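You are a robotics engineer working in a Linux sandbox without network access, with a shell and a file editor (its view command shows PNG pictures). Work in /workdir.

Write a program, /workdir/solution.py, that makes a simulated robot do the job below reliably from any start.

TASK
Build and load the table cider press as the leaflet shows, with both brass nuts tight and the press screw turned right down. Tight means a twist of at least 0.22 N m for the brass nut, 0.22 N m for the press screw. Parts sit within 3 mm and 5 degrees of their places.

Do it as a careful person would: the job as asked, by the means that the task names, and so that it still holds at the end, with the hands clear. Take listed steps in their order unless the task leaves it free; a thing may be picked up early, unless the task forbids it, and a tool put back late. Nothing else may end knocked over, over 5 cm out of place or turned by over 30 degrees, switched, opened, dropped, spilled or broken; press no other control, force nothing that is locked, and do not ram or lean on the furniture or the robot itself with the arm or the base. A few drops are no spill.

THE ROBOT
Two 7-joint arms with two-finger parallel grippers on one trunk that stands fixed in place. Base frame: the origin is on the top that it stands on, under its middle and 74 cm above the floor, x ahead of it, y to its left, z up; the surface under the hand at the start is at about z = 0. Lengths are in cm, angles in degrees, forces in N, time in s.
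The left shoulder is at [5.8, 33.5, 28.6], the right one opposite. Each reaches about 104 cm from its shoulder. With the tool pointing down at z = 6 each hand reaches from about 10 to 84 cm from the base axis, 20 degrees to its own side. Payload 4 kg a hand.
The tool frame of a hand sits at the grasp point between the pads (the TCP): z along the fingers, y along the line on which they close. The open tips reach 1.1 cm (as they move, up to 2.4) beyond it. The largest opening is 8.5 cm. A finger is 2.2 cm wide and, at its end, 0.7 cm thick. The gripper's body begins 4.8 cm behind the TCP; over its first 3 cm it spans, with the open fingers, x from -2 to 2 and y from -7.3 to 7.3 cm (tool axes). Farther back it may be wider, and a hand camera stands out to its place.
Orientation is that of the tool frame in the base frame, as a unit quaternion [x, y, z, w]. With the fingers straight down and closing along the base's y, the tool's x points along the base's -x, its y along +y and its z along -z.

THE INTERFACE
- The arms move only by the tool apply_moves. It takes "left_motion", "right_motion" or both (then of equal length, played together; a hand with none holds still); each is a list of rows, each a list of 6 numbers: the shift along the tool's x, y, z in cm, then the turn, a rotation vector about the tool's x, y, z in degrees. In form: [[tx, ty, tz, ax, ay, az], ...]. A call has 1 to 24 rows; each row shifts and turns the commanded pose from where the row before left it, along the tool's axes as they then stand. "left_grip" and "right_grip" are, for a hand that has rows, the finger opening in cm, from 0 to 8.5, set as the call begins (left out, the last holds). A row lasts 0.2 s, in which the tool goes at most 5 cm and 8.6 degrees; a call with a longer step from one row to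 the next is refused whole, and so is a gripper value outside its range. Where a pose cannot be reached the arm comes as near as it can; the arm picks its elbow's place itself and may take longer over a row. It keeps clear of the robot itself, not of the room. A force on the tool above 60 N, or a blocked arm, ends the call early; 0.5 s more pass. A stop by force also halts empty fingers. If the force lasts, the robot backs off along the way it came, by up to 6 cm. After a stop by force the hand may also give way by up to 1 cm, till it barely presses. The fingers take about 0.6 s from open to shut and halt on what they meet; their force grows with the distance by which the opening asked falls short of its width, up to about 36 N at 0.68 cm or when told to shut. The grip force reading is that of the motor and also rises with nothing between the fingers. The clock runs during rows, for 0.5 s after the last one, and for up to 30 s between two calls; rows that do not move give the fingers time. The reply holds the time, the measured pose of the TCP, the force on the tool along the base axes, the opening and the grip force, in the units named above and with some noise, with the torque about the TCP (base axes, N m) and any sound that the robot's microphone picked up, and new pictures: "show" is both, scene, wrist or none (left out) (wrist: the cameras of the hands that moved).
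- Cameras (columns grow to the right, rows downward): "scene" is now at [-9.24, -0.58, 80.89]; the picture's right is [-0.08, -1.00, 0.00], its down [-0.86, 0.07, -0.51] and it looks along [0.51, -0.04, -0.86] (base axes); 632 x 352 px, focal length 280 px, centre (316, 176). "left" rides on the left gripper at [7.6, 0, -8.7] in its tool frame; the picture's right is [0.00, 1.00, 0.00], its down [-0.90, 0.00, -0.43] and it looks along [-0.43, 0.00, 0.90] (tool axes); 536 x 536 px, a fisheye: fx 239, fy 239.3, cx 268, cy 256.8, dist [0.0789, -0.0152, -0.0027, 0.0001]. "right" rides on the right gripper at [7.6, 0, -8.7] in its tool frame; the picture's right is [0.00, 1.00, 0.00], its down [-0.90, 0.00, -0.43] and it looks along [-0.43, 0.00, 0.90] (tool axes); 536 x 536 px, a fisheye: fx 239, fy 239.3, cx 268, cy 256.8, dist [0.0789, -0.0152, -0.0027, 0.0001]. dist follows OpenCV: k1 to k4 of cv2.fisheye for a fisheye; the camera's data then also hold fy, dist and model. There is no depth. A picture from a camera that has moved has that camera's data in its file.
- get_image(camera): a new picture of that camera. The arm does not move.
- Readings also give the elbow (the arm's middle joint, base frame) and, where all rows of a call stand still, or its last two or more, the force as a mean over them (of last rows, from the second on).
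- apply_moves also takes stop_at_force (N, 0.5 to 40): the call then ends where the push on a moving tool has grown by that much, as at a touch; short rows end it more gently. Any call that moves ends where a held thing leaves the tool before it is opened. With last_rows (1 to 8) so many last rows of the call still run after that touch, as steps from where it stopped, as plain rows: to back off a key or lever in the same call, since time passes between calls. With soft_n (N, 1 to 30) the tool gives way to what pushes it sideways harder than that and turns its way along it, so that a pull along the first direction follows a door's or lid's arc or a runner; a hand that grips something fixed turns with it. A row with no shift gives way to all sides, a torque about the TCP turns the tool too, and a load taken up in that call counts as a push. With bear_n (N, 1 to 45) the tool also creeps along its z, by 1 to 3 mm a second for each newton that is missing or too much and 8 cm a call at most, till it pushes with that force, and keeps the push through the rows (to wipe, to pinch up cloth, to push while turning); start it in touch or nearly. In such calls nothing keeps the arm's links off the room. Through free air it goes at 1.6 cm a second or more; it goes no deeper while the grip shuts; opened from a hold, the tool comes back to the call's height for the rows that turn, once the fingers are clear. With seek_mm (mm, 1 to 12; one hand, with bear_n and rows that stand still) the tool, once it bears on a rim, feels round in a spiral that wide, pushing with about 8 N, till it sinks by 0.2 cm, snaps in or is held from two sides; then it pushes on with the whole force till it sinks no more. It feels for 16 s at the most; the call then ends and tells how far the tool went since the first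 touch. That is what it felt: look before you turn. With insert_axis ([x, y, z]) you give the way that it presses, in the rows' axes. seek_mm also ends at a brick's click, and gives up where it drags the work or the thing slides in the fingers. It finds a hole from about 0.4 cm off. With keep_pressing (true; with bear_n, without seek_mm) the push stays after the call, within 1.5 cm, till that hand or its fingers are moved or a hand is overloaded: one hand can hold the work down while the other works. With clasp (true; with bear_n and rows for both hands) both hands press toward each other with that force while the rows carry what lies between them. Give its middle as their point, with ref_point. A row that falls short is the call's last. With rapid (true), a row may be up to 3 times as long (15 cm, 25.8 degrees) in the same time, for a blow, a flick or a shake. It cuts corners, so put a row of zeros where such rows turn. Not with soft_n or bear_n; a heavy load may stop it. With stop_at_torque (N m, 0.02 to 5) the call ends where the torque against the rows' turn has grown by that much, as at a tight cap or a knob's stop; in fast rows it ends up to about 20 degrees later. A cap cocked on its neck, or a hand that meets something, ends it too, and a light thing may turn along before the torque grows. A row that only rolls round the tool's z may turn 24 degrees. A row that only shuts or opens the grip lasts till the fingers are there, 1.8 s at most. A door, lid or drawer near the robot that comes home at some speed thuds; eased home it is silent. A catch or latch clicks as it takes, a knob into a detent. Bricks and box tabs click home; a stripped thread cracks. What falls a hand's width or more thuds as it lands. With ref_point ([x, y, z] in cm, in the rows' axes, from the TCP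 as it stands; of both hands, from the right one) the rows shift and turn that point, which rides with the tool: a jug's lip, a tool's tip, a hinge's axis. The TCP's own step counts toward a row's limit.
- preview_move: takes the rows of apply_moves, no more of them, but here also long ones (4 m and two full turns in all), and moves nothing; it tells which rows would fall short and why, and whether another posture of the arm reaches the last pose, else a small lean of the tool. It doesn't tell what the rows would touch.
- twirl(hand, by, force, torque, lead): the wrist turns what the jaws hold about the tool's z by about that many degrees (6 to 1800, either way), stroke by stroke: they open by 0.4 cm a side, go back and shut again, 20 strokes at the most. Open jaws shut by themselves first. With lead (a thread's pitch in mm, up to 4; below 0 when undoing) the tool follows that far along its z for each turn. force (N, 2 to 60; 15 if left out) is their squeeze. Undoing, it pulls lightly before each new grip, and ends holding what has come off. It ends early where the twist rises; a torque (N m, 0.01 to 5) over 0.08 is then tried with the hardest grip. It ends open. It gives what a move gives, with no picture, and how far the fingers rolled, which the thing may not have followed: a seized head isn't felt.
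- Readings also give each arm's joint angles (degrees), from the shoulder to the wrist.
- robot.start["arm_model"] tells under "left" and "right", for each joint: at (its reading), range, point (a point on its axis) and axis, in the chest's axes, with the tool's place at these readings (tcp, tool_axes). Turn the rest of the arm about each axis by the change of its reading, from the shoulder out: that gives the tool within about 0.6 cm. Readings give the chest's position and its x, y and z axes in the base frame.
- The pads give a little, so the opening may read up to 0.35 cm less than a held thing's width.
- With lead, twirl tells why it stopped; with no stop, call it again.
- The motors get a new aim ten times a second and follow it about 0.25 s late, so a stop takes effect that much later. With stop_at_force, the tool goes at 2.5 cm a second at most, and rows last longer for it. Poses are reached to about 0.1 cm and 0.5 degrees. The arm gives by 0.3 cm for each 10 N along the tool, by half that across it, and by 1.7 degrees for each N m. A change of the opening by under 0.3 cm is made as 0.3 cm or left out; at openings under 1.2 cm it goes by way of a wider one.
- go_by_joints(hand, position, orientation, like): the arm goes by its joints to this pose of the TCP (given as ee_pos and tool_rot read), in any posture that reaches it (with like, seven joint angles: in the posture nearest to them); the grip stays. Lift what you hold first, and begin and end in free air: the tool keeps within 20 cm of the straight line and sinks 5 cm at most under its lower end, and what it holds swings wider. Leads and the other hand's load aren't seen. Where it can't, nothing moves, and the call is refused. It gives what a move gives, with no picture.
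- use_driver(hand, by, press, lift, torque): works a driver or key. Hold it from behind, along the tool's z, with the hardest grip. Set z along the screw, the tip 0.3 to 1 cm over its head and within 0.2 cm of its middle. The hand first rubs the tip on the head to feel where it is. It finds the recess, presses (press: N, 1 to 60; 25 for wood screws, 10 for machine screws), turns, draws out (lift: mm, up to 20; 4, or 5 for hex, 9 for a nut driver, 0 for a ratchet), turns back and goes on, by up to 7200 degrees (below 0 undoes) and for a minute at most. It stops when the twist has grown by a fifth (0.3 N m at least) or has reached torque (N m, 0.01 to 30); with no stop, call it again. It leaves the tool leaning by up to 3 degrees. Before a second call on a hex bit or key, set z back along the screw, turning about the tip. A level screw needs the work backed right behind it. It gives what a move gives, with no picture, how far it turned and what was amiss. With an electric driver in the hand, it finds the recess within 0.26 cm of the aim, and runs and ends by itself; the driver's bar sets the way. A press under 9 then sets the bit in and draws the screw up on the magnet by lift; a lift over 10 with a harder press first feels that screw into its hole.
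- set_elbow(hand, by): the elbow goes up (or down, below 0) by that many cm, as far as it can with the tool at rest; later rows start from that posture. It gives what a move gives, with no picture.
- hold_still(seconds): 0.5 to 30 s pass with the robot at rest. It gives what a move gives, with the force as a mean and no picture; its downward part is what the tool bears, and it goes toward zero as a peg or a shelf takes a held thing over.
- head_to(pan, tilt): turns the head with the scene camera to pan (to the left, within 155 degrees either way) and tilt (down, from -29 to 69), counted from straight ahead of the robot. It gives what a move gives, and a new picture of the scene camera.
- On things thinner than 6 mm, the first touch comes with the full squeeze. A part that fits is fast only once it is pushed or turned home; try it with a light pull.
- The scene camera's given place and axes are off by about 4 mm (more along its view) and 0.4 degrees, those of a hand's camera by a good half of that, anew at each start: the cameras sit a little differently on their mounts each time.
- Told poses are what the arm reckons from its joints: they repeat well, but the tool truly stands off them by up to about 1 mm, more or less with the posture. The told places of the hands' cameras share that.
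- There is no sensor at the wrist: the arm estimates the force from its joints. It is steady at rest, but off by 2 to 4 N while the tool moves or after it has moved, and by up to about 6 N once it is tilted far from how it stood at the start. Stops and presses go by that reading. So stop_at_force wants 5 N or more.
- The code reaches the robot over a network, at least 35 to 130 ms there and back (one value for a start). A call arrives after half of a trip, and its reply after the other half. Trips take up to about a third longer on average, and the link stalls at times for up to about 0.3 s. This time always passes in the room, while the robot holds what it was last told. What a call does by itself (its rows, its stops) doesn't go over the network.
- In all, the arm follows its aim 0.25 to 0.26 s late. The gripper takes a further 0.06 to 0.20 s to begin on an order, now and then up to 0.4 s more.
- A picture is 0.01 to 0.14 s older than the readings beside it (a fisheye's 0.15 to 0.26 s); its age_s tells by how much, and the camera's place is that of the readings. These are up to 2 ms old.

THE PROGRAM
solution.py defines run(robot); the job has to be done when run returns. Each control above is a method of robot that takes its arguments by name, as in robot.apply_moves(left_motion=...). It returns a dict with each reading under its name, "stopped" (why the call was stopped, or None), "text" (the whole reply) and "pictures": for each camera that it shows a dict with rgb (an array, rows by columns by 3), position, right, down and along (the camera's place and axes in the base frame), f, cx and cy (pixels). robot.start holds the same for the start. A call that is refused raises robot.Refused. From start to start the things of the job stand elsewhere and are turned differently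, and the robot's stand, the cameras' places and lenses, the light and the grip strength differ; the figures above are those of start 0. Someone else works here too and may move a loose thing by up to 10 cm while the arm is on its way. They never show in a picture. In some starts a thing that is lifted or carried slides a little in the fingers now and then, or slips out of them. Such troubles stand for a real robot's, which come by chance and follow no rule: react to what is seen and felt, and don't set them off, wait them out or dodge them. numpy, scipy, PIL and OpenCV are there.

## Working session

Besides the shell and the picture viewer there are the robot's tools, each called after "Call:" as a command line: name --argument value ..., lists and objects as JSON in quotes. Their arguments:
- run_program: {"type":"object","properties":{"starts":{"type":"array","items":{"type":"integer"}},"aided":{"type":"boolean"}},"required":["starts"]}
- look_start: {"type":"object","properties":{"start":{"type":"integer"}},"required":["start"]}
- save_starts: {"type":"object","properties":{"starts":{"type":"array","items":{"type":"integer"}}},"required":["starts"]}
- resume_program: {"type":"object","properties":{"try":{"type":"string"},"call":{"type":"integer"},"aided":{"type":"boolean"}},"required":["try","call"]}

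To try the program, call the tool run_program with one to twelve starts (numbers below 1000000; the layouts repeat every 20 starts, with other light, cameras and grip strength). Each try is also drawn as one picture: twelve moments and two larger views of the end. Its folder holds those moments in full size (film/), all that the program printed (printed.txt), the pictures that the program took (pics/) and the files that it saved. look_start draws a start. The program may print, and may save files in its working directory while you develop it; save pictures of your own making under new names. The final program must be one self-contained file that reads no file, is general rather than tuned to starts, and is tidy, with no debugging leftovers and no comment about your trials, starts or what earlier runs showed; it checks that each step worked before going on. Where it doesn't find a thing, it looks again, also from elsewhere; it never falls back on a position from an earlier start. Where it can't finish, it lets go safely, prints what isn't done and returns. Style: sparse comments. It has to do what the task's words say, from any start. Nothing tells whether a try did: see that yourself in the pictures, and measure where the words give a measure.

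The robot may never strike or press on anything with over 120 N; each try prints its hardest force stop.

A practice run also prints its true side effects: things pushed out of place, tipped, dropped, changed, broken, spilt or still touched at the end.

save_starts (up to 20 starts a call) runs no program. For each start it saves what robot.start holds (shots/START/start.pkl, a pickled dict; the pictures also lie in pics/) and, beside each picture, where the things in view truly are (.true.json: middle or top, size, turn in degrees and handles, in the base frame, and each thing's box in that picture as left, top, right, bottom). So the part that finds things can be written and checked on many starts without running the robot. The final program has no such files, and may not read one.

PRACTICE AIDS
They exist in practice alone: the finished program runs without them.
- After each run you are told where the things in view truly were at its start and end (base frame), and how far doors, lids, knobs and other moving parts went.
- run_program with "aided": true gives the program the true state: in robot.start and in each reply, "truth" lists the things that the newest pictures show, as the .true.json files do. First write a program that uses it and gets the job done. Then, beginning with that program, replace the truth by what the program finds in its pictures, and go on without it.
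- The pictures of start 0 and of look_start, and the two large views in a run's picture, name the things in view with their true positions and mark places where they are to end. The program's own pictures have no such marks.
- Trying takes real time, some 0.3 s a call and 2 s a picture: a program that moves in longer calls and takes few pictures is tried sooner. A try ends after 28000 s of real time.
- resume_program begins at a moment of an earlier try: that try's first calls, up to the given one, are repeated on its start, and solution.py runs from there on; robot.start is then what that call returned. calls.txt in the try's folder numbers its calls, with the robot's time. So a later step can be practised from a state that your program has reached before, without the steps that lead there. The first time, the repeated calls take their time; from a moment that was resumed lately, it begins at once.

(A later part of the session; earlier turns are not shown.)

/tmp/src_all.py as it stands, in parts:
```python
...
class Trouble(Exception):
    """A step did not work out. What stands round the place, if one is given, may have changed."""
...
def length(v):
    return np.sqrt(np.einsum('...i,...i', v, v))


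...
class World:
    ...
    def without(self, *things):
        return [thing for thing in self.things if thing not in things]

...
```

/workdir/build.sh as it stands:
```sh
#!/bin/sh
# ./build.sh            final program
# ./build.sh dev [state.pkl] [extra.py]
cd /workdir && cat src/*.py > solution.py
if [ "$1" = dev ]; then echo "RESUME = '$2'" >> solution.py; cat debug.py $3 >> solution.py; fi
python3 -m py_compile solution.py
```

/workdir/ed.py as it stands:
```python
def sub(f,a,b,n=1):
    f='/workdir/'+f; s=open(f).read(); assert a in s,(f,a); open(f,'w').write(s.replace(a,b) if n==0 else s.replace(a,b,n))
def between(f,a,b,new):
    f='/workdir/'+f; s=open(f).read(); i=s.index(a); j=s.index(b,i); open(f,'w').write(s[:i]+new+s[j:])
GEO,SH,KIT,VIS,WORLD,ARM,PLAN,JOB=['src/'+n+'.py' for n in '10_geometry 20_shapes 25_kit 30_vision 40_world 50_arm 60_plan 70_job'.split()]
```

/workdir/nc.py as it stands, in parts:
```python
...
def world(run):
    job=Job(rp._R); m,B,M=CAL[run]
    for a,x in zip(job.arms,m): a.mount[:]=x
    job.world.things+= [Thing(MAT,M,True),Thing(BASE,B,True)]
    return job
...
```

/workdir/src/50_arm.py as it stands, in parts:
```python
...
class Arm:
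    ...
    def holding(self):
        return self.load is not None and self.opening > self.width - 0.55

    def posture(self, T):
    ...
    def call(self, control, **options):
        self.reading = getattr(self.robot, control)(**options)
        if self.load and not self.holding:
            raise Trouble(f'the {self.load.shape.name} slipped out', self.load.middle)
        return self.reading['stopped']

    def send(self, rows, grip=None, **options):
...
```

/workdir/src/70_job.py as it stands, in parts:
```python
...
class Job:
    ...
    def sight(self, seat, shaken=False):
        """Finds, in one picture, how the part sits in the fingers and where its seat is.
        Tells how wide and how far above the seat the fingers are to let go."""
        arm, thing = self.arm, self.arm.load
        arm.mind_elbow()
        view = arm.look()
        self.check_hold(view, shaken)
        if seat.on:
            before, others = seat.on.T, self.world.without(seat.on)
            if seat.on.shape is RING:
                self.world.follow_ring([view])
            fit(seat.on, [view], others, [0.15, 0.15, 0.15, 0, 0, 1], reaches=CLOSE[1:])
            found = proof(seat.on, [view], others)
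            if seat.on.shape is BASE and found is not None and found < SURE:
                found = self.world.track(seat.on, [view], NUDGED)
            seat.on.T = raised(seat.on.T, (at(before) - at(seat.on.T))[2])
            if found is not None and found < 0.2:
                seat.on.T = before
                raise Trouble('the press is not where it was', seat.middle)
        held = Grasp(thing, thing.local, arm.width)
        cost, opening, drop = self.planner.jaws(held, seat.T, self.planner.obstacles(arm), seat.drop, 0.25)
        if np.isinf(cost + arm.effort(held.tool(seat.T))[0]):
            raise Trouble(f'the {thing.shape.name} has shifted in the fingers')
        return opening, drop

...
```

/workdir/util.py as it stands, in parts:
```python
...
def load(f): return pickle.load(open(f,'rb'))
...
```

```bash
cd /workdir; python3 - <<'E'
from ed import *
sub(ARM,"""        return self.load is not None and self.opening > self.width - 0.55
""","""        return self.load is not None and self.width >= 0.15
""")
sub(ARM,"""        if self.load and not self.holding:
            raise Trouble(f'the {self.load.shape.name} slipped out', self.load.middle)
        return self.reading['stopped']
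""","""        stopped = self.reading['stopped']
        if self.load and self.opening < max(self.width - 0.55, 0.15):
            self.width = 0 if 'left the tool' in (stopped or '') else self.opening
            mishap = 'has turned in the fingers' if self.holding else 'slipped out'
            raise Trouble(f'the {self.load.shape.name} {mishap}', self.load.middle)
        return stopped
""")
sub(JOB,"""            before, others = seat.on.T, self.world.without(seat.on)
""","""            before, aim, others = seat.on.T, seat.middle, self.world.without(seat.on)
""")
sub(JOB,"""            if found is not None and found < 0.2:
                seat.on.T = before
                raise""","""            if found is None and length(seat.middle - aim) > 0.15:
                seat.on.T = before
            elif found is not None and found < 0.2:
                seat.on.T = before
                raise""")
E
grep -n "holding\|\.width" src/*.py | grep -v "grasp.width" ; grep -n "class Seat" -A22 src/60_plan.py; cat mock.py | head -70
```

```text
src/50_arm.py:15:        self.mount, self.load, self.width = np.zeros(6), None, 0
src/50_arm.py:38:    def holding(self):
src/50_arm.py:39:        return self.load is not None and self.width >= 0.15
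src/50_arm.py:107:        if self.load and self.opening < max(self.width - 0.55, 0.15):
src/50_arm.py:108:            self.width = 0 if 'left the tool' in (stopped or '') else self.opening
src/50_arm.py:109:            mishap = 'has turned in the fingers' if self.holding else 'slipped out'
src/60_plan.py:26:        self.thing, self.hold, self.width, self.cost = thing, hold, width, cost
src/70_job.py:51:        if arm.load and not arm.holding:
src/70_job.py:55:            held = Grasp(arm.load, arm.load.local, arm.width)
src/70_job.py:72:            arm, held = self.arm, self.arm.holding
src/70_job.py:277:        others, pivot = self.world.without(load), arm.T @ pose((finger_tip(arm.width) - 0.8) * UP)
src/70_job.py:323:        held = Grasp(thing, thing.local, arm.width)
13:class Seat(Thing):
14-    """A pose that a part is to take, in the press or on a free spot."""
15-
16-    def __init__(self, shape, T, on=None, entry=0, drop=0.2, cost=0):
17-        super().__init__(shape, T, on=on)
18-        self.entry, self.drop, self.cost = entry, drop, cost
19-        self.above = 11.5 if shape is STAVE and on else entry + 3.5
20-
21-
22-class Grasp:
23-    """A thing's pose in the tool frame, and the width between the jaws."""
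24-
25-    def __init__(self, thing, hold, width, cost=0):
26-        self.thing, self.hold, self.width, self.cost = thing, hold, width, cost
27-
28-    def tool(self, T=None):
29-        return (self.thing.T if T is None else T) @ inverse(self.hold)
30-
31-
32-def tightness(gaps, radii):
33-    cost = 0.3 * (1 - gaps / (0.8 + 0.5 * radii)).clip(0) ** 2
34-    return np.where(gaps > 0.1 * radii, cost, np.inf).sum(-1)
35-
# ideal robot on a surveyed world: tests planner and job logic
from dev import *
import sys,dev
class Mock:
    class Refused(Exception): pass
    def __init__(s,start):
        s.start=start; s.r=dict(start); s.t=0; s.job=None; s.calls=0; s.worst=(9,None)
    def apply_moves(s,**k):
        side='left' if 'left_motion' in k else 'right'; a=[x for x in s.job.arms if x.side==side][0]; T=a.T; r=dict(s.r); s.calls+=1
        rows=np.array(k[side+'_motion']); assert 1<=len(rows)<=24; roll=a.roll
        for row in rows:
            assert length(row[:3])<=5 and (length(row[3:])<=8.6 or (abs(row[:5]).max()==0 and abs(row[5])<=24)),row
            T=T@pose(row[:3],row[3:]); s.t+=max(.2,length(row[:3])/2.5 if 'stop_at_force' in k else 0)
            q,room=a.posture(T); roll+=wrap(q[6]-roll)
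            if room<-1 or abs(roll)>175: print('   REACH',side,at(T),room,roll,'from',at(a.T),a.roll,len(rows))
        s.t+=.6
        r[side+'_ee_pos']=at(T); r[side+'_tool_rot']=Rotation.from_matrix(T[:3,:3]).as_quat(); q[6]=roll*a.sense; r[side+'_joint angles']=q
        qq=q; r[side+'_elbow']=a.shoulder+a.upper*axis(spin(qq[0])@pitch(qq[1]),2)
        if side+'_grip' in k: r[side+'_opening']=k[side+'_grip'] or s.width; s.t+=.5*(len(rows)==1)
        r['stopped']=None; r['time']=s.t; r['text']=''; s.r=r; return r
    def twirl(s,**k): return s.r
    def set_elbow(s,**k): return s.r
def test(k,verbose):
    W,V,S,T,C=restore(k); W.add_stick(); rb=Mock(S['start']); job=Job(rb); rb.job=job; job.world=job.planner.world=W; job.planner.unseen=[]
    for t in W.things:
        if t.trust<SURE and t.shape is not STAVE: t.trust=.5
    Arm.look=lambda s:s.send([STILL]*2); job.survey=lambda:None; job.confirm=lambda *a:None; job.check_hold=lambda *a:None; dev.fit=lambda *a,**k:None; dev.proof=lambda *a,**k:1
    def release(seat,opening):
        a=job.arm; t=a.load; a.load=None; t.attach(seat.on); t.T=seat.T; t.flat=True; a.grip(opening); a.line(raised(a.T,HOVER),2); a.look()
    job.release=release; job.tighten=lambda t:job.tight.append(t)
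    def seek(shape): raise Trouble('seek '+shape.name)
    fr=job.free
    def free(step):
        s=min(filter(None,[job.planner.shove(step,t) for t in W.loose(step.shape)]),key=first,default=None); print('   free',s and (s.arm.side,at(s.start),at(s.end)))
        rb.width=0; fr(step); job.unsure=[]
        if s: s.thing.T=moved(s.thing.T,(at(s.end)-at(s.start))*.8)
    job.free=free
    for t in W.things:
        if t.shape in PARTS: t.T=raised(t.T, max(0, W.floor(t.hull).min() - t.hull[:, 2].min()))
    job.seek=seek; W.review=lambda *a:None; W.follow_ring=lambda *a:None
    f=job.planner.fetch; log=[]
    def fetch(step,things,arms,w):
        t=time.time(); p=f(step,things,arms,w); t=time.time()-t
        if p:
            rb.width=p.grasp.width
            if len(arms)==2:
                m=f"{step.shape.name[-5:]} {p.arm.side[0]} c{p.cost:.1f} w{p.grasp.width} tilt {180-lean(p.grasp.tool()):.0f}>{180-lean(p.grasp.tool(p.seat.T)):.0f} {'' if p.seat.on else 'SPOT'} t{t:.1f}"
                if verbose or p.cost>11+8*(step.shape is STAVE) or not p.seat.on or t>4: print('  ',m,p.grasp.thing.middle.round())
        return p
    job.planner.fetch=fetch
    ro=job.planner.route
    def route(arm,goal,op):
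        t=time.time(); p=ro(arm,goal,op); t=time.time()-t
        if t>1: print('   slow route',round(t,1))
        g=job.planner.obstacles(arm).gaps(p,arm.spheres(op)).min(-1)
        if g.min()<min(g[0],g[-1],1)-.3: print('   route gap',round(g.min(),2),round(g[0],2),round(g[-1],2),at(p[0]).round(),at(goal).round())
        return p
    job.planner.route=route
    def true_up():
        S=W.seated(STAVE); P=[job.planner.best(list(job.planner.grasps(s)),[Seat(STAVE,s.T)],job.arms,job.arm) for s in S]
        print('   draggable',[p and f'{p.arm.side[0]}{p.cost-8:.1f}/{180-lean(p.grasp.tool()):.0f}' for p in P])
        job.look_over(carry(W.all(BASE)[0].T, mesh([0], (-5, 5), [0])), 32)
        p=next(filter(None,P[::-1])); rb.width=p.grasp.width; job.drag(p,np.array([.2,0,0]))
    job.true_up=true_up
    if os.environ.get('NUT'):
        co=job.carry_out
        def carry_out(step):
            if step.shape is NUT and not hasattr(job,'x'):
                job.x=1; N=W.loose(NUT); N[0].T=W.laid(Thing(NUT,N[0].T@OVERTURN)).T
                if len(N)>1: N[1].T=raised(W.all(BASE)[0].T@step.places[k%2]@OVERTURN,-1.3)
```

```bash
cd /workdir; export OMP_NUM_THREADS=1; ./build.sh; wc solution.py; (for k in 32 33 34 35; do NUT=1 python3 mock.py $k q; done > /tmp/m1.txt 2>&1 & for k in 36 37 38 39; do NUT=1 python3 mock.py $k q; done > /tmp/m2.txt 2>&1; wait); cut -c1-170 /tmp/m1.txt /tmp/m2.txt | grep -v draggable; python3 -m pyflakes solution.py 2>&1 | head
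```

```text
 1927 11787 98735 solution.py
32
   s nut r c20.2 w3.35 tilt 36>54 SPOT t1.4 [ 50. -16.  20.]
   s nut r c20.9 w3.35 tilt 36>54 SPOT t0.4 [33. 22.  2.]
   sim 780 cpu 23 calls 439
33
   s nut r c20.4 w3.35 tilt 36>54 SPOT t1.6 [35. -0. 20.]
   s nut l c21.5 w3.35 tilt 45>45 SPOT t0.5 [33. 22.  2.]
   slow route 1.5
   sim 771 cpu 23 calls 441
34
   stave r c12.2 w3 tilt 24>24 SPOT t0.3 [ 5. 15.  6.]
   s nut r c20.2 w3.35 tilt 36>54 SPOT t1.5 [ 50. -16.  20.]
   s nut r c20.7 w3.35 tilt 36>54 SPOT t0.9 [28. 30.  2.]
   sim 797 cpu 26 calls 459
35
   s nut r c20.4 w3.35 tilt 36>54 SPOT t1.7 [35. -0. 20.]
   s nut r c21.6 w3.35 tilt 36>54 SPOT t0.9 [34. 14.  2.]
   sim 763 cpu 25 calls 437
Traceback (most recent call last):
  File "/workdir/mock.py", line 79, in <module>
    if k!='q': test(int(k),len(sys.argv)==2)
               ~~~~^^^^^^^^^^^^^^^^^^^^^^^^^
  File "/workdir/mock.py", line 24, in test
    W,V,S,T,C=restore(k); W.add_stick(); rb=Mock(S['start']); job=Job(rb); rb.job=job; job.world=job.planner.world=W; job.planner.unseen=[]
              ~~~~~~~^^^
  File "/workdir/dev.py", line 22, in restore
    M0,L=pickle.load(open(f'/tmp/w{k}.pkl','rb')); S,V,M,T,C=survey(k)
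                     ~~~~^^^^^^^^^^^^^^^^^^^^^^^
FileNotFoundError: [Errno 2] No such file or directory: '/tmp/w36.pkl'
Traceback (most recent call last):
  File "/workdir/mock.py", line 79, in <module>
    if k!='q': test(int(k),len(sys.argv)==2)
               ~~~~^^^^^^^^^^^^^^^^^^^^^^^^^
  File "/workdir/mock.py", line 24, in test
    W,V,S,T,C=restore(k); W.add_stick(); rb=Mock(S['start']); job=Job(rb); rb.job=job; job.world=job.planner.world=W; job.planner.unseen=[]
              ~~~~~~~^^^
  File "/workdir/dev.py", line 22, in restore
    M0,L=pickle.load(open(f'/tmp/w{k}.pkl','rb')); S,V,M,T,C=survey(k)
                     ~~~~^^^^^^^^^^^^^^^^^^^^^^^
FileNotFoundError: [Errno 2] No such file or directory: '/tmp/w37.pkl'
Traceback (most recent call last):
  File "/workdir/mock.py", line 79, in <module>
    if k!='q': test(int(k),len(sys.argv)==2)
               ~~~~^^^^^^^^^^^^^^^^^^^^^^^^^
  File "/workdir/mock.py", line 24, in test
    W,V,S,T,C=restore(k); W.add_stick(); rb=Mock(S['start']); job=Job(rb); rb.job=job; job.world=job.planner.world=W; job.planner.unseen=[]
              ~~~~~~~^^^
  File "/workdir/dev.py", line 22, in restore
    M0,L=pickle.load(open(f'/tmp/w{k}.pkl','rb')); S,V,M,T,C=survey(k)
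                     ~~~~^^^^^^^^^^^^^^^^^^^^^^^
FileNotFoundError: [Errno 2] No such file or directory: '/tmp/w38.pkl'
Traceback (most recent call last):
  File "/workdir/mock.py", line 79, in <module>
    if k!='q': test(int(k),len(sys.argv)==2)
               ~~~~^^^^^^^^^^^^^^^^^^^^^^^^^
  File "/workdir/mock.py", line 24, in test
    W,V,S,T,C=restore(k); W.add_stick(); rb=Mock(S['start']); job=Job(rb); rb.job=job; job.world=job.planner.world=W; job.planner.unseen=[]
              ~~~~~~~^^^
  File "/workdir/dev.py", line 22, in restore
    M0,L=pickle.load(open(f'/tmp/w{k}.pkl','rb')); S,V,M,T,C=survey(k)
                     ~~~~^^^^^^^^^^^^^^^^^^^^^^^
FileNotFoundError: [Errno 2] No such file or directory: '/tmp/w39.pkl'
python3.13: No module named pyflakes
```

```bash
cd /workdir; ./build.sh; cp -r src old/src024; cp solution.py old/solution024.py; grep -c "dev only" solution.py; awk 'length>120' solution.py | wc -l
```

```text
0
0
```

Call:
run_program --starts '[112,113,114,115,116,117,118,119,120,121,122,126]'

```text
start 112: the program ran to its end; ended at 1596 s after 514 calls; force stops 0; side effects: none; picture: runs/024_start112/film.png
truly, at the start (base frame, cm): slotted foot ring middle [59.5, -23.7, 2.3], turned -135.0 degrees; press stave middle [29.6, 13.6, 6.2], turned -120.0 degrees; press stave middle [12.8, 5.9, 6.2], turned -164.0 degrees; press stave middle [23.3, 16.3, 6.2], turned -135.0 degrees; press stave middle [18.5, 13.6, 6.2], turned -119.0 degrees; press stave middle [23.8, 22.0, 6.2], turned -6.0 degrees; press stave middle [26.9, 5.6, 6.2], turned 102.0 degrees; press stave middle [6.2, 12.5, 6.2], turned 46.0 degrees; press stave middle [11.2, 24.0, 6.2], turned -168.0 degrees; press stave middle [15.3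, 7.8, 6.2], turned -147.0 degrees; press stave middle [31.3, 30.1, 6.2], turned -91.0 degrees; top hoop middle [85.8, -30.1, 2.2], turned -151.0 degrees; apple pulp bag middle [72.1, -13.6, 5.2], turned 121.0 degrees; pressing plate middle [72.0, -44.1, 3.2], turned 20.0 degrees; cross beam middle [54.8, 3.9, 2.2], turned 135.0 degrees; washer middle [25.1, 33.6, 2.2], turned 135.0 degrees
truly, at the end (base frame, cm): slotted foot ring middle [42.8, -8.1, 4.7], turned -154.0 degrees; press stave middle [42.0, -1.6, 8.6], turned 98.0 degrees; press stave middle [36.9, -11.0, 8.6], turned -154.0 degrees; press stave middle [38.3, -3.3, 8.6], turned -46.0 degrees; press stave middle [47.4, -12.9, 8.6], turned 134.0 degrees; press stave middle [39.7, -13.9, 8.6], turned -118.0 degrees; press stave middle [43.7, -14.6, 8.6], turned 98.0 degrees; press stave middle [36.4, -6.9, 8.6], turned 170.0 degrees; top hoop middle [42.7, -8.1, 13.0], turned -16.0 degrees; apple pulp bag middle [42.7, -8.1, 8.1], turned 136.0 degrees; pressing plate middle [42.8, -8.1, 12.1], turned 65.0 degrees; cross beam middle [42.7, -8.1, 17.8], turned 135.0 degrees; washer middle [50.4, -15.9, 19.0], turned 74.0 degrees; washer middle [35.0, -0.3, 19.0], turned 106.0 degrees; brass nut middle [35.0, -0.3, 20.1], turned 97.0 degrees; brass nut middle [50.5, -15.9, 20.1], turned 64.0 degrees

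start 113: the program ran to its end; ended at 1541 s after 508 calls; force stops 0; side effects: none; picture: runs/024_start113/film.png
truly, at the start (base frame, cm): slotted foot ring middle [57.3, -27.6, 2.3], turned 135.0 degrees; press stave middle [49.8, 16.2, 6.2], turned 54.0 degrees; press stave middle [13.4, 7.3, 6.2], turned 162.0 degrees; press stave middle [23.3, 16.3, 6.2], turned -135.0 degrees; press stave middle [15.5, 18.7, 6.2], turned -177.0 degrees; press stave middle [26.5, 27.8, 6.2], turned -44.0 degrees; press stave middle [28.3, 4.5, 6.2], turned 165.0 degrees; press stave middle [37.9, 27.7, 6.2], turned 1.0 degrees; press stave middle [22.5, 24.3, 6.2], turned 143.0 degrees; press stave middle [18.7, 14.9, 6.2], turned 136.0 degrees; press stave middle [10.0, 21.4, 6.2], turned 16.0 degrees; top hoop middle [79.2, -26.1, 2.2], turned 135.0 degrees; apple pulp bag middle [68.5, -13.3, 5.2], turned 135.0 degrees; pressing plate middle [69.2, -44.2, 3.2], turned -144.0 degrees; cross beam middle [54.8, 3.9, 2.2], turned 135.0 degrees; washer middle [25.1, 33.6, 2.2], turned 135.0 degrees
truly, at the end (base frame, cm): slotted foot ring middle [42.7, -8.1, 4.7], turned 172.0 degrees; press stave middle [48.5, -5.0, 8.6], turned 28.0 degrees; press stave middle [45.5, -2.2, 8.6], turned 64.0 degrees; press stave middle [37.9, -3.5, 8.6], turned 136.0 degrees; press stave middle [49.2, -9.0, 8.6], turned 172.0 degrees; press stave middle [43.8, -14.7, 8.6], turned -80.0 degrees; press stave middle [47.4, -12.8, 8.6], turned 136.0 degrees; press stave middle [36.9, -11.2, 8.6], turned 28.0 degrees; press stave middle [39.7, -14.0, 8.6], turned 64.0 degrees; press stave middle [41.5, -1.7, 8.6], turned 100.0 degrees; press stave middle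 [36.2, -7.2, 8.6], turned -8.0 degrees; top hoop middle [42.8, -8.1, 13.0], turned 149.0 degrees; apple pulp bag middle [42.7, -8.2, 8.1], turned 150.0 degrees; pressing plate middle [42.8, -8.1, 12.1], turned -98.0 degrees; cross beam middle [42.8, -8.1, 17.8], turned 135.0 degrees; washer middle [50.5, -15.9, 19.0], turned 78.0 degrees
Trying again: the beam slipped out

start 114: the program ran to its end; ended at 1613 s after 537 calls; force stops 0; side effects: none; picture: runs/024_start114/film.png
truly, at the start (base frame, cm): slotted foot ring middle [57.3, -27.6, 2.3], turned 135.0 degrees; press stave middle [4.6, 14.6, 6.2], turned 4.0 degrees; press stave middle [39.2, 11.5, 6.2], turned -128.0 degrees; press stave middle [22.3, 22.4, 6.2], turned 111.0 degrees; press stave middle [19.9, 15.4, 6.2], turned 37.0 degrees; press stave middle [13.7, 9.9, 6.2], turned 32.0 degrees; press stave middle [33.7, 14.5, 6.2], turned -25.0 degrees; press stave middle [15.1, 2.8, 6.2], turned 121.0 degrees; press stave middle [18.4, 25.1, 6.2], turned 39.0 degrees; press stave middle [26.6, 19.7, 6.2], turned -146.0 degrees; press stave middle [12.9, 18.8, 6.2], turned 23.0 degrees; top hoop middle [83.7, -28.8, 2.2], turned 129.0 degrees; apple pulp bag middle [68.5, -13.3, 5.2], turned 135.0 degrees; pressing plate middle [67.9, -43.7, 3.2], turned 119.0 degrees; cross beam middle [54.8, 3.9, 2.2], turned 135.0 degrees; washer middle [25.1, 33.6, 2.2], turned 135.0 degrees
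truly, at the end (base frame, cm): slotted foot ring middle [42.8, -8.1, 4.7], turned 171.0 degrees; press stave middle [43.9, -14.7, 8.6], turned -81.0 degrees; press stave middle [38.1, -3.5, 8.6], turned 136.0 degrees; press stave middle [39.9, -14.0, 8.6], turned 63.0 degrees; press stave middle [36.3, -7.1, 8.6], turned -8.0 degrees; press stave middle [47.5, -12.7, 8.6], turned -45.0 degrees; press stave middle [41.7, -1.6, 8.6], turned 100.0 degrees; press stave middle [37.0, -11.1, 8.6], turned 27.0 degrees; press stave middle [48.7, -5.0, 8.6], turned -153.0 degrees; top hoop middle [42.8, -8.1, 13.0], turned 173.0 degrees; apple pulp bag middle [42.9, -8.3, 8.1], turned 151.0 degrees; pressing plate middle [42.7, -8.2, 12.1], turned 164.0 degrees; cross beam middle [42.8, -8.2, 17.8], turned 135.0 degrees; washer middle [50.5, -15.9, 19.0], turned 79.0 degrees; washer middle [35.0, -0.3, 19.0], turned 112.0 degrees; brass nut middle [35.0, -0.4, 20.1], turned 48.0 degrees

start 115: the program ran to its end; ended at 1552 s after 513 calls; force stops 0; side effects: none; picture: runs/024_start115/film.png
truly, at the start (base frame, cm): slotted foot ring middle [57.3, -27.6, 2.3], turned 135.0 degrees; press stave middle [22.4, 12.1, 6.2], turned 70.0 degrees; press stave middle [28.3, 19.5, 6.2], turned 97.0 degrees; press stave middle [10.7, 11.9, 6.2], turned -136.0 degrees; press stave middle [7.1, 14.3, 6.2], turned 49.0 degrees; press stave middle [23.3, 21.5, 6.2], turned 134.0 degrees; press stave middle [22.6, -2.7, 6.2], turned -7.0 degrees; press stave middle [24.1, 7.2, 6.2], turned -166.0 degrees; press stave middle [26.6, 26.7, 6.2], turned 42.0 degrees; press stave middle [13.3, 7.9, 6.2], turned 62.0 degrees; press stave middle [9.8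, 17.1, 6.2], turned -135.0 degrees; top hoop middle [79.2, -26.1, 2.2], turned 135.0 degrees; apple pulp bag middle [68.5, -13.3, 5.2], turned 135.0 degrees; pressing plate middle [67.0, -41.8, 3.2], turned -143.0 degrees; cross beam middle [54.8, 3.9, 2.2], turned 135.0 degrees; washer middle [25.1, 33.6, 2.2], turned 135.0 degrees
truly, at the end (base frame, cm): slotted foot ring middle [42.8, -8.3, 4.7], turned 170.0 degrees; press stave middle [48.7, -5.3, 8.6], turned 26.0 degrees; press stave middle [39.7, -14.1, 8.6], turned 62.0 degrees; press stave middle [45.9, -2.4, 8.6], turned -118.0 degrees; press stave middle [41.8, -1.7, 8.6], turned 98.0 degrees; press stave middle [47.3, -13.0, 8.6], turned 134.0 degrees; press stave middle [36.2, -7.1, 8.6], turned -10.0 degrees; press stave middle [49.2, -9.4, 8.6], turned 170.0 degrees; press stave middle [38.1, -3.5, 8.6], turned -46.0 degrees; press stave middle [36.8, -11.2, 8.6], turned 26.0 degrees; press stave middle [43.7, -14.7, 8.6], turned 98.0 degrees; top hoop middle [42.7, -8.2, 13.0], turned 179.0 degrees; apple pulp bag middle [42.8, -8.2, 8.1], turned 135.0 degrees; pressing plate middle [42.7, -8.3, 12.1], turned -97.0 degrees; cross beam middle [42.7, -8.1, 17.8], turned 135.0 degrees; washer middle [50.5, -15.9, 19.0], turned 74.0 degrees

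start 116: the program ran to its end; ended at 1532 s after 503 calls; force stops 0; side effects: none; picture: runs/024_start116/film.png
truly, at the start (base frame, cm): slotted foot ring middle [57.3, -27.6, 2.3], turned 135.0 degrees; press stave middle [33.3, 14.7, 6.2], turned -148.0 degrees; press stave middle [31.0, 5.2, 6.2], turned -131.0 degrees; press stave middle [23.7, 23.1, 6.2], turned -53.0 degrees; press stave middle [12.2, 19.6, 6.2], turned -164.0 degrees; press stave middle [16.1, 23.5, 6.2], turned -135.0 degrees; press stave middle [7.6, 12.1, 6.2], turned -59.0 degrees; press stave middle [21.9, -2.1, 6.2], turned -17.0 degrees; press stave middle [20.6, 13.7, 6.2], turned -99.0 degrees; press stave middle [13.4, 13.5, 6.2], turned -135.0 degrees; press stave middle [16.4, 17.1, 6.2], turned -81.0 degrees; top hoop middle [79.2, -26.1, 2.2], turned 135.0 degrees; apple pulp bag middle [68.5, -13.3, 5.2], turned 135.0 degrees; pressing plate middle [67.0, -45.6, 3.2], turned 141.0 degrees; cross beam middle [54.8, 3.9, 2.2], turned 135.0 degrees; washer middle [25.1, 33.6, 2.2], turned 135.0 degrees
truly, at the end (base frame, cm): slotted foot ring middle [42.7, -8.2, 4.7], turned 172.0 degrees; press stave middle [36.9, -11.3, 8.6], turned -152.0 degrees; press stave middle [48.6, -5.1, 8.6], turned -152.0 degrees; press stave middle [41.6, -1.7, 8.6], turned -80.0 degrees; press stave middle [43.9, -14.7, 8.6], turned 101.0 degrees; press stave middle [39.8, -14.2, 8.6], turned -116.0 degrees; press stave middle [36.2, -7.3, 8.6], turned 172.0 degrees; press stave middle [47.5, -12.8, 8.6], turned -44.0 degrees; press stave middle [38.0, -3.6, 8.6], turned 136.0 degrees; press stave middle [49.3, -9.2, 8.6], turned 172.0 degrees; press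 stave middle [45.7, -2.3, 8.6], turned -116.0 degrees; top hoop middle [42.8, -8.2, 13.0], turned 148.0 degrees; apple pulp bag middle [42.6, -8.2, 8.1], turned 166.0 degrees; pressing plate middle [42.6, -8.4, 12.1], turned -173.0 degrees; cross beam middle [42.7, -8.2, 17.8], turned 135.0 degrees; washer middle [50.6, -16.0, 19.0], turned 74.0 degrees
Trying again: the pressing plate is not where it was

start 117: the program ran to its end; ended at 1691 s after 578 calls; force stops 0; side effects: none; picture: runs/024_start117/film.png
truly, at the start (base frame, cm): slotted foot ring middle [56.7, -29.7, 2.3], turned -114.0 degrees; press stave middle [36.3, 29.0, 6.2], turned -40.0 degrees; press stave middle [35.8, 8.2, 6.2], turned -46.0 degrees; press stave middle [14.8, 16.0, 6.2], turned -114.0 degrees; press stave middle [11.4, 23.5, 6.2], turned 144.0 degrees; press stave middle [13.7, 8.2, 6.2], turned -12.0 degrees; press stave middle [41.3, 22.8, 6.2], turned -89.0 degrees; press stave middle [25.6, 10.2, 6.2], turned -97.0 degrees; press stave middle [17.0, 9.9, 6.2], turned -135.0 degrees; press stave middle [9.5, 12.2, 6.2], turned -105.0 degrees; press stave middle [30.2, 33.0, 6.2], turned -145.0 degrees; top hoop middle [86.7, -27.9, 2.0], turned 44.0 degrees; apple pulp bag middle [68.5, -13.3, 5.2], turned 135.0 degrees; pressing plate middle [72.2, -45.0, 3.2], turned 158.0 degrees; cross beam middle [54.8, 3.9, 2.2], turned 135.0 degrees; washer middle [25.1, 33.6, 2.2], turned 135.0 degrees
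truly, at the end (base frame, cm): slotted foot ring middle [42.7, -8.2, 4.7], turned -80.0 degrees; press stave middle [43.9, -14.8, 8.6], turned -80.0 degrees; press stave middle [38.0, -3.6, 8.6], turned -44.0 degrees; press stave middle [36.9, -11.3, 8.6], turned -153.0 degrees; press stave middle [36.2, -7.3, 8.6], turned 172.0 degrees; press stave middle [41.7, -1.7, 8.6], turned -81.0 degrees; press stave middle [39.8, -14.1, 8.6], turned -116.0 degrees; press stave middle [47.4, -12.8, 8.6], turned -44.0 degrees; press stave middle [48.6, -5.2, 8.6], turned -153.0 degrees; press stave middle [45.7, -2.3, 8.6], turned -116.0 degrees; press stave middle [49.3, -9.2, 8.6], turned 172.0 degrees; top hoop middle [42.8, -8.2, 13.0], turned 45.0 degrees; apple pulp bag middle [42.8, -8.1, 8.1], turned 150.0 degrees; pressing plate middle [42.7, -8.1, 12.1], turned -157.0 degrees; cross beam middle [42.8, -8.2, 17.8], turned 135.0 degrees; washer middle [50.6, -16.0, 19.0], turned 75.0 degrees
Trying again: the foot ring slipped out
Trying again: the stave slipped out
Trying again: the brass nut slipped out

start 118: the program ran to its end; ended at 1301 s after 645 calls; force stops 13, the hardest at 80 N; side effects: none; picture: runs/024_start118/film.png
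truly, at the start (base frame, cm): slotted foot ring middle [60.8, -24.0, 2.3], turned 135.0 degrees; press stave middle [14.1, 26.1, 1.7], turned -33.0 degrees; press stave middle [36.8, 34.8, 6.2], turned 13.0 degrees; press stave middle [33.6, 25.8, 6.2], turned 141.0 degrees; press stave middle [29.1, 24.2, 6.2], turned 26.0 degrees; press stave middle [18.8, 21.1, 6.2], turned -144.0 degrees; press stave middle [34.4, 21.4, 6.2], turned -38.0 degrees; press stave middle [50.3, 21.9, 6.2], turned -65.0 degrees; press stave middle [20.5, 13.4, 6.2], turned -135.0 degrees; press stave middle [20.9, 17.3, 6.2], turned 89.0 degrees; press stave middle [12.7, 16.1, 6.2], turned 27.0 degrees; top hoop middle [86.3, -26.9, 2.2], turned 14.0 degrees; apple pulp bag middle [75.2, -10.2, 5.2], turned -41.0 degrees; pressing plate middle [73.1, -42.5, 3.2], turned -132.0 degrees; cross beam middle [58.3, 7.4, 2.2], turned 135.0 degrees; washer middle [28.6, 37.1, 2.2], turned 135.0 degrees
truly, at the end (base frame, cm): slotted foot ring middle [46.3, -4.6, 4.7], turned 172.0 degrees; press stave middle [14.1, 26.1, 1.7], turned -34.0 degrees; press stave middle [52.9, -5.6, 8.6], turned -8.0 degrees; press stave middle [45.3, 1.9, 8.6], turned 100.0 degrees; press stave middle [52.2, -1.6, 8.6], turned 28.0 degrees; press stave middle [49.2, 1.3, 8.6], turned -116.0 degrees; press stave middle [51.0, -9.2, 8.6], turned -44.0 degrees; press stave middle [47.4, -11.1, 8.6], turned -80.0 degrees; press stave middle [40.5, -7.7, 8.6], turned -153.0 degrees; press stave middle [41.6, 0.0, 8.6], turned -44.0 degrees; press stave middle [39.8, -3.7, 8.6], turned -8.0 degrees; top hoop middle [86.4, -26.9, 2.2], turned 14.0 degrees; apple pulp bag middle [75.2, -10.2, 5.2], turned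 -41.0 degrees; pressing plate middle [73.7, -41.9, 3.2], turned -132.0 degrees; cross beam middle [58.3, 7.5, 2.2], turned 135.0 degrees; washer middle [28.6, 37.1, 2.2], turned 135.0 degrees
Trying again: the fingers do not get down to the stave
Trying again: no way to take the stave where it was
Trying again: the hand met something on its way
Trying again: the hand met something on its way
Trying again: the hand met something on its way
Trying again: the hand met something on its way
Trying again: the hand met something on its way
Trying again: the hand met something on its way
Trying again: the hand met something on its way
Trying again: the hand met something on its way
Trying again: the hand met something on its way
Trying again: the hand met something on its way
Trying again: the hand met something on its way
Trying again: the hand met something on its way
Trying again: the hand met something on its way
Trying again: no way to take the stave where it was
Trying again: the fingers do not get down to the stave
Trying again: no way to take the stave where it was
Trying again: the fingers do not get down to the stave
Trying again: the stave is hard to get at
Trying again: the fingers do not get down to the stave
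Trying again: no way to take the stave where it was
Trying again: the stave is hard to get at
Trying again: no way to take the stave where it was
Stopping: no way to take the stave where it was
Not done: stave, 9 of 10 in place
Not done: top hoop, 0 of 1 in place
Not done: pulp bag, 0 of 1 in place
Not done: pressing plate, 0 of 1 in place
Not done: beam, 0 of 1 in place
Not done: washer, 0 of 2 in place
Not done: brass nut, 0 of 2 in place
Not done: press screw, 0 of 1 in place

start 119: the program ran to its end; ended at 1955 s after 670 calls; force stops 0; side effects: none; picture: runs/024_start119/film.png
truly, at the start (base frame, cm): slotted foot ring middle [64.4, -20.5, 2.3], turned 135.0 degrees; press stave middle [13.5, 7.3, 0.5], turned 50.0 degrees; press stave middle [27.2, -5.4, 0.5], turned 3.0 degrees; press stave middle [22.8, 24.3, 6.2], turned 74.0 degrees; press stave middle [17.4, 19.1, 6.2], turned 24.0 degrees; press stave middle [31.6, 27.4, 6.2], turned -124.0 degrees; press stave middle [29.5, 17.3, 6.2], turned -165.0 degrees; press stave middle [29.1, 8.4, 6.2], turned -148.0 degrees; press stave middle [27.1, 31.1, 6.2], turned 172.0 degrees; press stave middle [19.3, 29.2, 6.2], turned -74.0 degrees; press stave middle [34.2, 35.2, 6.2], turned 136.0 degrees; top hoop middle [91.8, -24.6, 2.2], turned -11.0 degrees; apple pulp bag middle [75.5, -6.2, 5.2], turned 135.0 degrees; pressing plate middle [72.7, -35.8, 3.2], turned -35.0 degrees; cross beam middle [55.4, 20.5, 2.2], turned 121.0 degrees; washer middle [32.2, 40.7, 2.2], turned 135.0 degrees
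truly, at the end (base frame, cm): slotted foot ring middle [49.8, -1.1, 4.7], turned 171.0 degrees; press stave middle [52.8, 4.8, 8.6], turned 64.0 degrees; press stave middle [50.8, -7.6, 8.6], turned 100.0 degrees; press stave middle [55.6, 2.0, 8.6], turned 27.0 degrees; press stave middle [43.3, 0.0, 8.6], turned -9.0 degrees; press stave middle [45.1, 3.6, 8.6], turned 136.0 degrees; press stave middle [54.5, -5.7, 8.6], turned 136.0 degrees; press stave middle [43.9, -4.1, 8.6], turned -153.0 degrees; press stave middle [56.3, -2.0, 8.6], turned 172.0 degrees; press stave middle [46.8, -7.0, 8.6], turned -117.0 degrees; press stave middle [48.7, 5.5, 8.6], turned 100.0 degrees; top hoop middle [49.9, -1.0, 13.0], turned -38.0 degrees; apple pulp bag middle [49.9, -1.0, 8.1], turned 147.0 degrees; pressing plate middle [49.8, -1.0, 12.1], turned 8.0 degrees; cross beam middle [49.8, -1.1, 17.8], turned 135.0 degrees; washer middle [42.1, 6.7, 19.0], turned 75.0 degrees
Trying again: a press screw has moved
Trying again: no room for the fingers at the stave
Trying again: the stave is not where it was

start 120: the program ran to its end; ended at 1569 s after 512 calls; force stops 0; side effects: none; picture: runs/024_start120/film.png
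truly, at the start (base frame, cm): slotted foot ring middle [57.3, -27.6, 2.3], turned 135.0 degrees; press stave middle [20.4, 33.6, 6.2], turned -55.0 degrees; press stave middle [8.8, 23.4, 6.2], turned 12.0 degrees; press stave middle [23.3, 16.3, 6.2], turned -135.0 degrees; press stave middle [13.1, 19.7, 6.2], turned 0.0 degrees; press stave middle [18.7, 15.3, 6.2], turned -129.0 degrees; press stave middle [42.4, 23.5, 6.2], turned -75.0 degrees; press stave middle [28.7, 35.9, 6.2], turned 158.0 degrees; press stave middle [23.9, 22.1, 6.2], turned -118.0 degrees; press stave middle [20.7, 12.4, 6.2], turned 124.0 degrees; press stave middle [12.4, 9.8, 6.2], turned -86.0 degrees; top hoop middle [82.3, -27.9, 2.2], turned -129.0 degrees; apple pulp bag middle [68.4, -13.3, 5.2], turned 135.0 degrees; pressing plate middle [68.0, -43.8, 3.2], turned 86.0 degrees; cross beam middle [54.8, 3.9, 2.2], turned 135.0 degrees; washer middle [25.1, 33.6, 2.2], turned 135.0 degrees
truly, at the end (base frame, cm): slotted foot ring middle [42.7, -8.3, 4.7], turned 171.0 degrees; press stave middle [39.8, -14.2, 8.6], turned -117.0 degrees; press stave middle [36.2, -7.2, 8.6], turned -9.0 degrees; press stave middle [48.7, -5.3, 8.6], turned -153.0 degrees; press stave middle [49.3, -9.3, 8.6], turned 171.0 degrees; press stave middle [36.8, -11.2, 8.6], turned -153.0 degrees; press stave middle [41.8, -1.7, 8.6], turned -81.0 degrees; press stave middle [43.7, -14.8, 8.6], turned 99.0 degrees; press stave middle [38.1, -3.6, 8.6], turned 136.0 degrees; press stave middle [47.4, -12.9, 8.6], turned 135.0 degrees; press stave middle [45.7, -2.4, 8.6], turned -117.0 degrees; top hoop middle [42.7, -8.2, 13.0], turned -98.0 degrees; apple pulp bag middle [42.7, -8.3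, 8.1], turned 166.0 degrees; pressing plate middle [42.6, -8.3, 12.1], turned 131.0 degrees; cross beam middle [42.8, -8.3, 17.8], turned 135.0 degrees; washer middle [50.6, -15.9, 19.0], turned 74.0 degrees

start 121: the program ran to its end; ended at 1656 s after 558 calls; force stops 0; side effects: none; picture: runs/024_start121/film.png
truly, at the start (base frame, cm): slotted foot ring middle [62.5, -27.3, 2.3], turned -46.0 degrees; press stave middle [43.8, 28.7, 6.2], turned 37.0 degrees; press stave middle [39.7, 40.5, 6.2], turned -54.0 degrees; press stave middle [26.7, 18.6, 6.2], turned -25.0 degrees; press stave middle [26.8, 27.0, 6.2], turned -135.0 degrees; press stave middle [32.7, 29.6, 6.2], turned 129.0 degrees; press stave middle [39.3, 18.9, 6.2], turned -58.0 degrees; press stave middle [48.1, 29.1, 6.2], turned -73.0 degrees; press stave middle [19.3, 29.2, 6.2], turned -110.0 degrees; press stave middle [21.7, 23.7, 6.2], turned -25.0 degrees; press stave middle [25.8, 24.8, 6.2], turned 44.0 degrees; top hoop middle [89.3, -17.4, 2.2], turned -134.0 degrees; apple pulp bag middle [76.9, -4.6, 5.2], turned 33.0 degrees; pressing plate middle [77.2, -36.0, 3.2], turned -26.0 degrees; cross beam middle [61.9, 11.0, 2.2], turned 135.0 degrees; washer middle [32.2, 40.7, 2.2], turned 135.0 degrees
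truly, at the end (base frame, cm): slotted foot ring middle [50.0, -1.0, 4.7], turned -9.0 degrees; press stave middle [56.5, -2.0, 8.6], turned -9.0 degrees; press stave middle [51.0, -7.5, 8.6], turned -81.0 degrees; press stave middle [54.6, -5.7, 8.6], turned -45.0 degrees; press stave middle [55.9, 2.0, 8.6], turned -153.0 degrees; press stave middle [46.9, -6.8, 8.6], turned 62.0 degrees; press stave middle [45.3, 3.7, 8.6], turned 134.0 degrees; press stave middle [43.5, 0.1, 8.6], turned 171.0 degrees; press stave middle [53.0, 4.9, 8.6], turned -118.0 degrees; press stave middle [49.0, 5.5, 8.6], turned -82.0 degrees; press stave middle [44.0, -3.9, 8.6], turned 26.0 degrees; top hoop middle [50.0, -1.0, 13.0], turned 17.0 degrees; apple pulp bag middle [49.9, -1.0, 8.1], turned 48.0 degrees; pressing plate middle [50.0, -1.0, 12.1], turned 4.0 degrees; cross beam middle [49.8, -1.0, 17.8], turned 136.0 degrees; washer middle [42.1, 6.7, 19.0], turned 76.0 degrees
Trying again: the stave slipped out
Trying again: the top hoop slipped out

start 122: the program ran to its end; ended at 1900 s after 652 calls; force stops 0; side effects: none; picture: runs/024_start122/film.png
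truly, at the start (base frame, cm): slotted foot ring middle [57.3, -27.6, 2.3], turned 135.0 degrees; press stave middle [33.0, 31.9, 6.2], turned 139.0 degrees; press stave middle [38.3, 9.7, 6.2], turned 60.0 degrees; press stave middle [11.6, 21.2, 6.2], turned 25.0 degrees; press stave middle [14.5, 22.3, 6.2], turned -133.0 degrees; press stave middle [19.5, 12.0, 6.2], turned -130.0 degrees; press stave middle [23.0, 9.6, 6.2], turned -67.0 degrees; press stave middle [32.5, 18.3, 6.2], turned 45.0 degrees; press stave middle [16.7, 27.6, 6.2], turned -67.0 degrees; press stave middle [13.4, 13.5, 6.2], turned -135.0 degrees; press stave middle [23.8, 25.5, 6.2], turned -110.0 degrees; top hoop middle [85.2, -25.6, 2.1], turned -180.0 degrees; apple pulp bag middle [68.5, -13.3, 5.2], turned 135.0 degrees; pressing plate middle [71.2, -45.2, 3.2], turned 0.0 degrees; cross beam middle [54.8, 3.9, 2.2], turned 135.0 degrees; washer middle [25.1, 33.6, 2.2], turned 135.0 degrees
truly, at the end (base frame, cm): slotted foot ring middle [42.8, -8.1, 4.7], turned 172.0 degrees; press stave middle [43.9, -14.6, 8.6], turned 101.0 degrees; press stave middle [38.1, -3.5, 8.6], turned -44.0 degrees; press stave middle [39.9, -14.0, 8.6], turned -116.0 degrees; press stave middle [36.3, -7.2, 8.6], turned 172.0 degrees; press stave middle [47.5, -12.7, 8.6], turned -44.0 degrees; press stave middle [37.0, -11.2, 8.6], turned 28.0 degrees; press stave middle [41.7, -1.6, 8.6], turned -80.0 degrees; press stave middle [49.3, -9.0, 8.6], turned 172.0 degrees; press stave middle [48.6, -5.0, 8.6], turned -152.0 degrees; top hoop middle [42.8, -8.1, 13.0], turned 151.0 degrees; apple pulp bag middle [42.8, -8.1, 8.1], turned 150.0 degrees; pressing plate middle [42.8, -8.1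, 12.1], turned 44.0 degrees; cross beam middle [42.9, -8.1, 17.8], turned 135.0 degrees; washer middle [35.1, -0.3, 19.0], turned 90.0 degrees; washer middle [50.6, -16.0, 19.0], turned 67.0 degrees
Trying again: the stave does not go in
Trying again: the jaws miss the washer
Trying again: the washer is hard to get at

start 126: the program ran to its end; ended at 1647 s after 558 calls; force stops 0; side effects: none; picture: runs/024_start126/film.png
truly, at the start (base frame, cm): slotted foot ring middle [57.3, -27.6, 2.3], turned 135.0 degrees; press stave middle [27.2, 7.2, 6.2], turned 163.0 degrees; press stave middle [19.7, 1.5, 6.2], turned -70.0 degrees; press stave middle [14.3, 19.0, 6.2], turned 90.0 degrees; press stave middle [12.6, 23.2, 6.2], turned 31.0 degrees; press stave middle [7.0, 14.6, 6.2], turned 33.0 degrees; press stave middle [43.8, 20.3, 6.2], turned 110.0 degrees; press stave middle [25.5, -1.2, 6.2], turned 98.0 degrees; press stave middle [19.0, 14.6, 6.2], turned 6.0 degrees; press stave middle [17.0, 26.9, 6.2], turned 4.0 degrees; press stave middle [32.2, 29.1, 6.2], turned -99.0 degrees; top hoop middle [79.2, -26.1, 2.2], turned 135.0 degrees; apple pulp bag middle [68.5, -13.3, 5.2], turned 135.0 degrees; pressing plate middle [66.4, -46.4, 3.2], turned -105.0 degrees; cross beam middle [54.8, 3.9, 2.2], turned 135.0 degrees; washer middle [25.1, 33.6, 2.2], turned 135.0 degrees
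truly, at the end (base frame, cm): slotted foot ring middle [42.8, -8.1, 4.7], turned 171.0 degrees; press stave middle [47.5, -12.7, 8.6], turned 135.0 degrees; press stave middle [39.8, -13.9, 8.6], turned -117.0 degrees; press stave middle [37.0, -11.1, 8.6], turned 27.0 degrees; press stave middle [41.8, -1.6, 8.6], turned 99.0 degrees; press stave middle [36.3, -7.1, 8.6], turned -9.0 degrees; press stave middle [45.8, -2.2, 8.6], turned 63.0 degrees; press stave middle [38.2, -3.4, 8.6], turned -45.0 degrees; press stave middle [43.8, -14.5, 8.6], turned -80.0 degrees; press stave middle [48.7, -5.1, 8.6], turned -153.0 degrees; top hoop middle [42.9, -8.1, 13.0], turned 148.0 degrees; apple pulp bag middle [42.7, -8.1, 8.1], turned 150.0 degrees; pressing plate middle [42.8, -8.1, 12.1], turned -60.0 degrees; cross beam middle [42.8, -8.1, 17.8], turned 135.0 degrees; washer middle [50.5, -15.8, 19.0], turned 84.0 degrees; washer middle [35.0, -0.3, 19.0], turned 111.0 degrees
Trying again: the stave slipped out
Trying again: the press screw is not where it was
Trying again: the press screw slipped out
```

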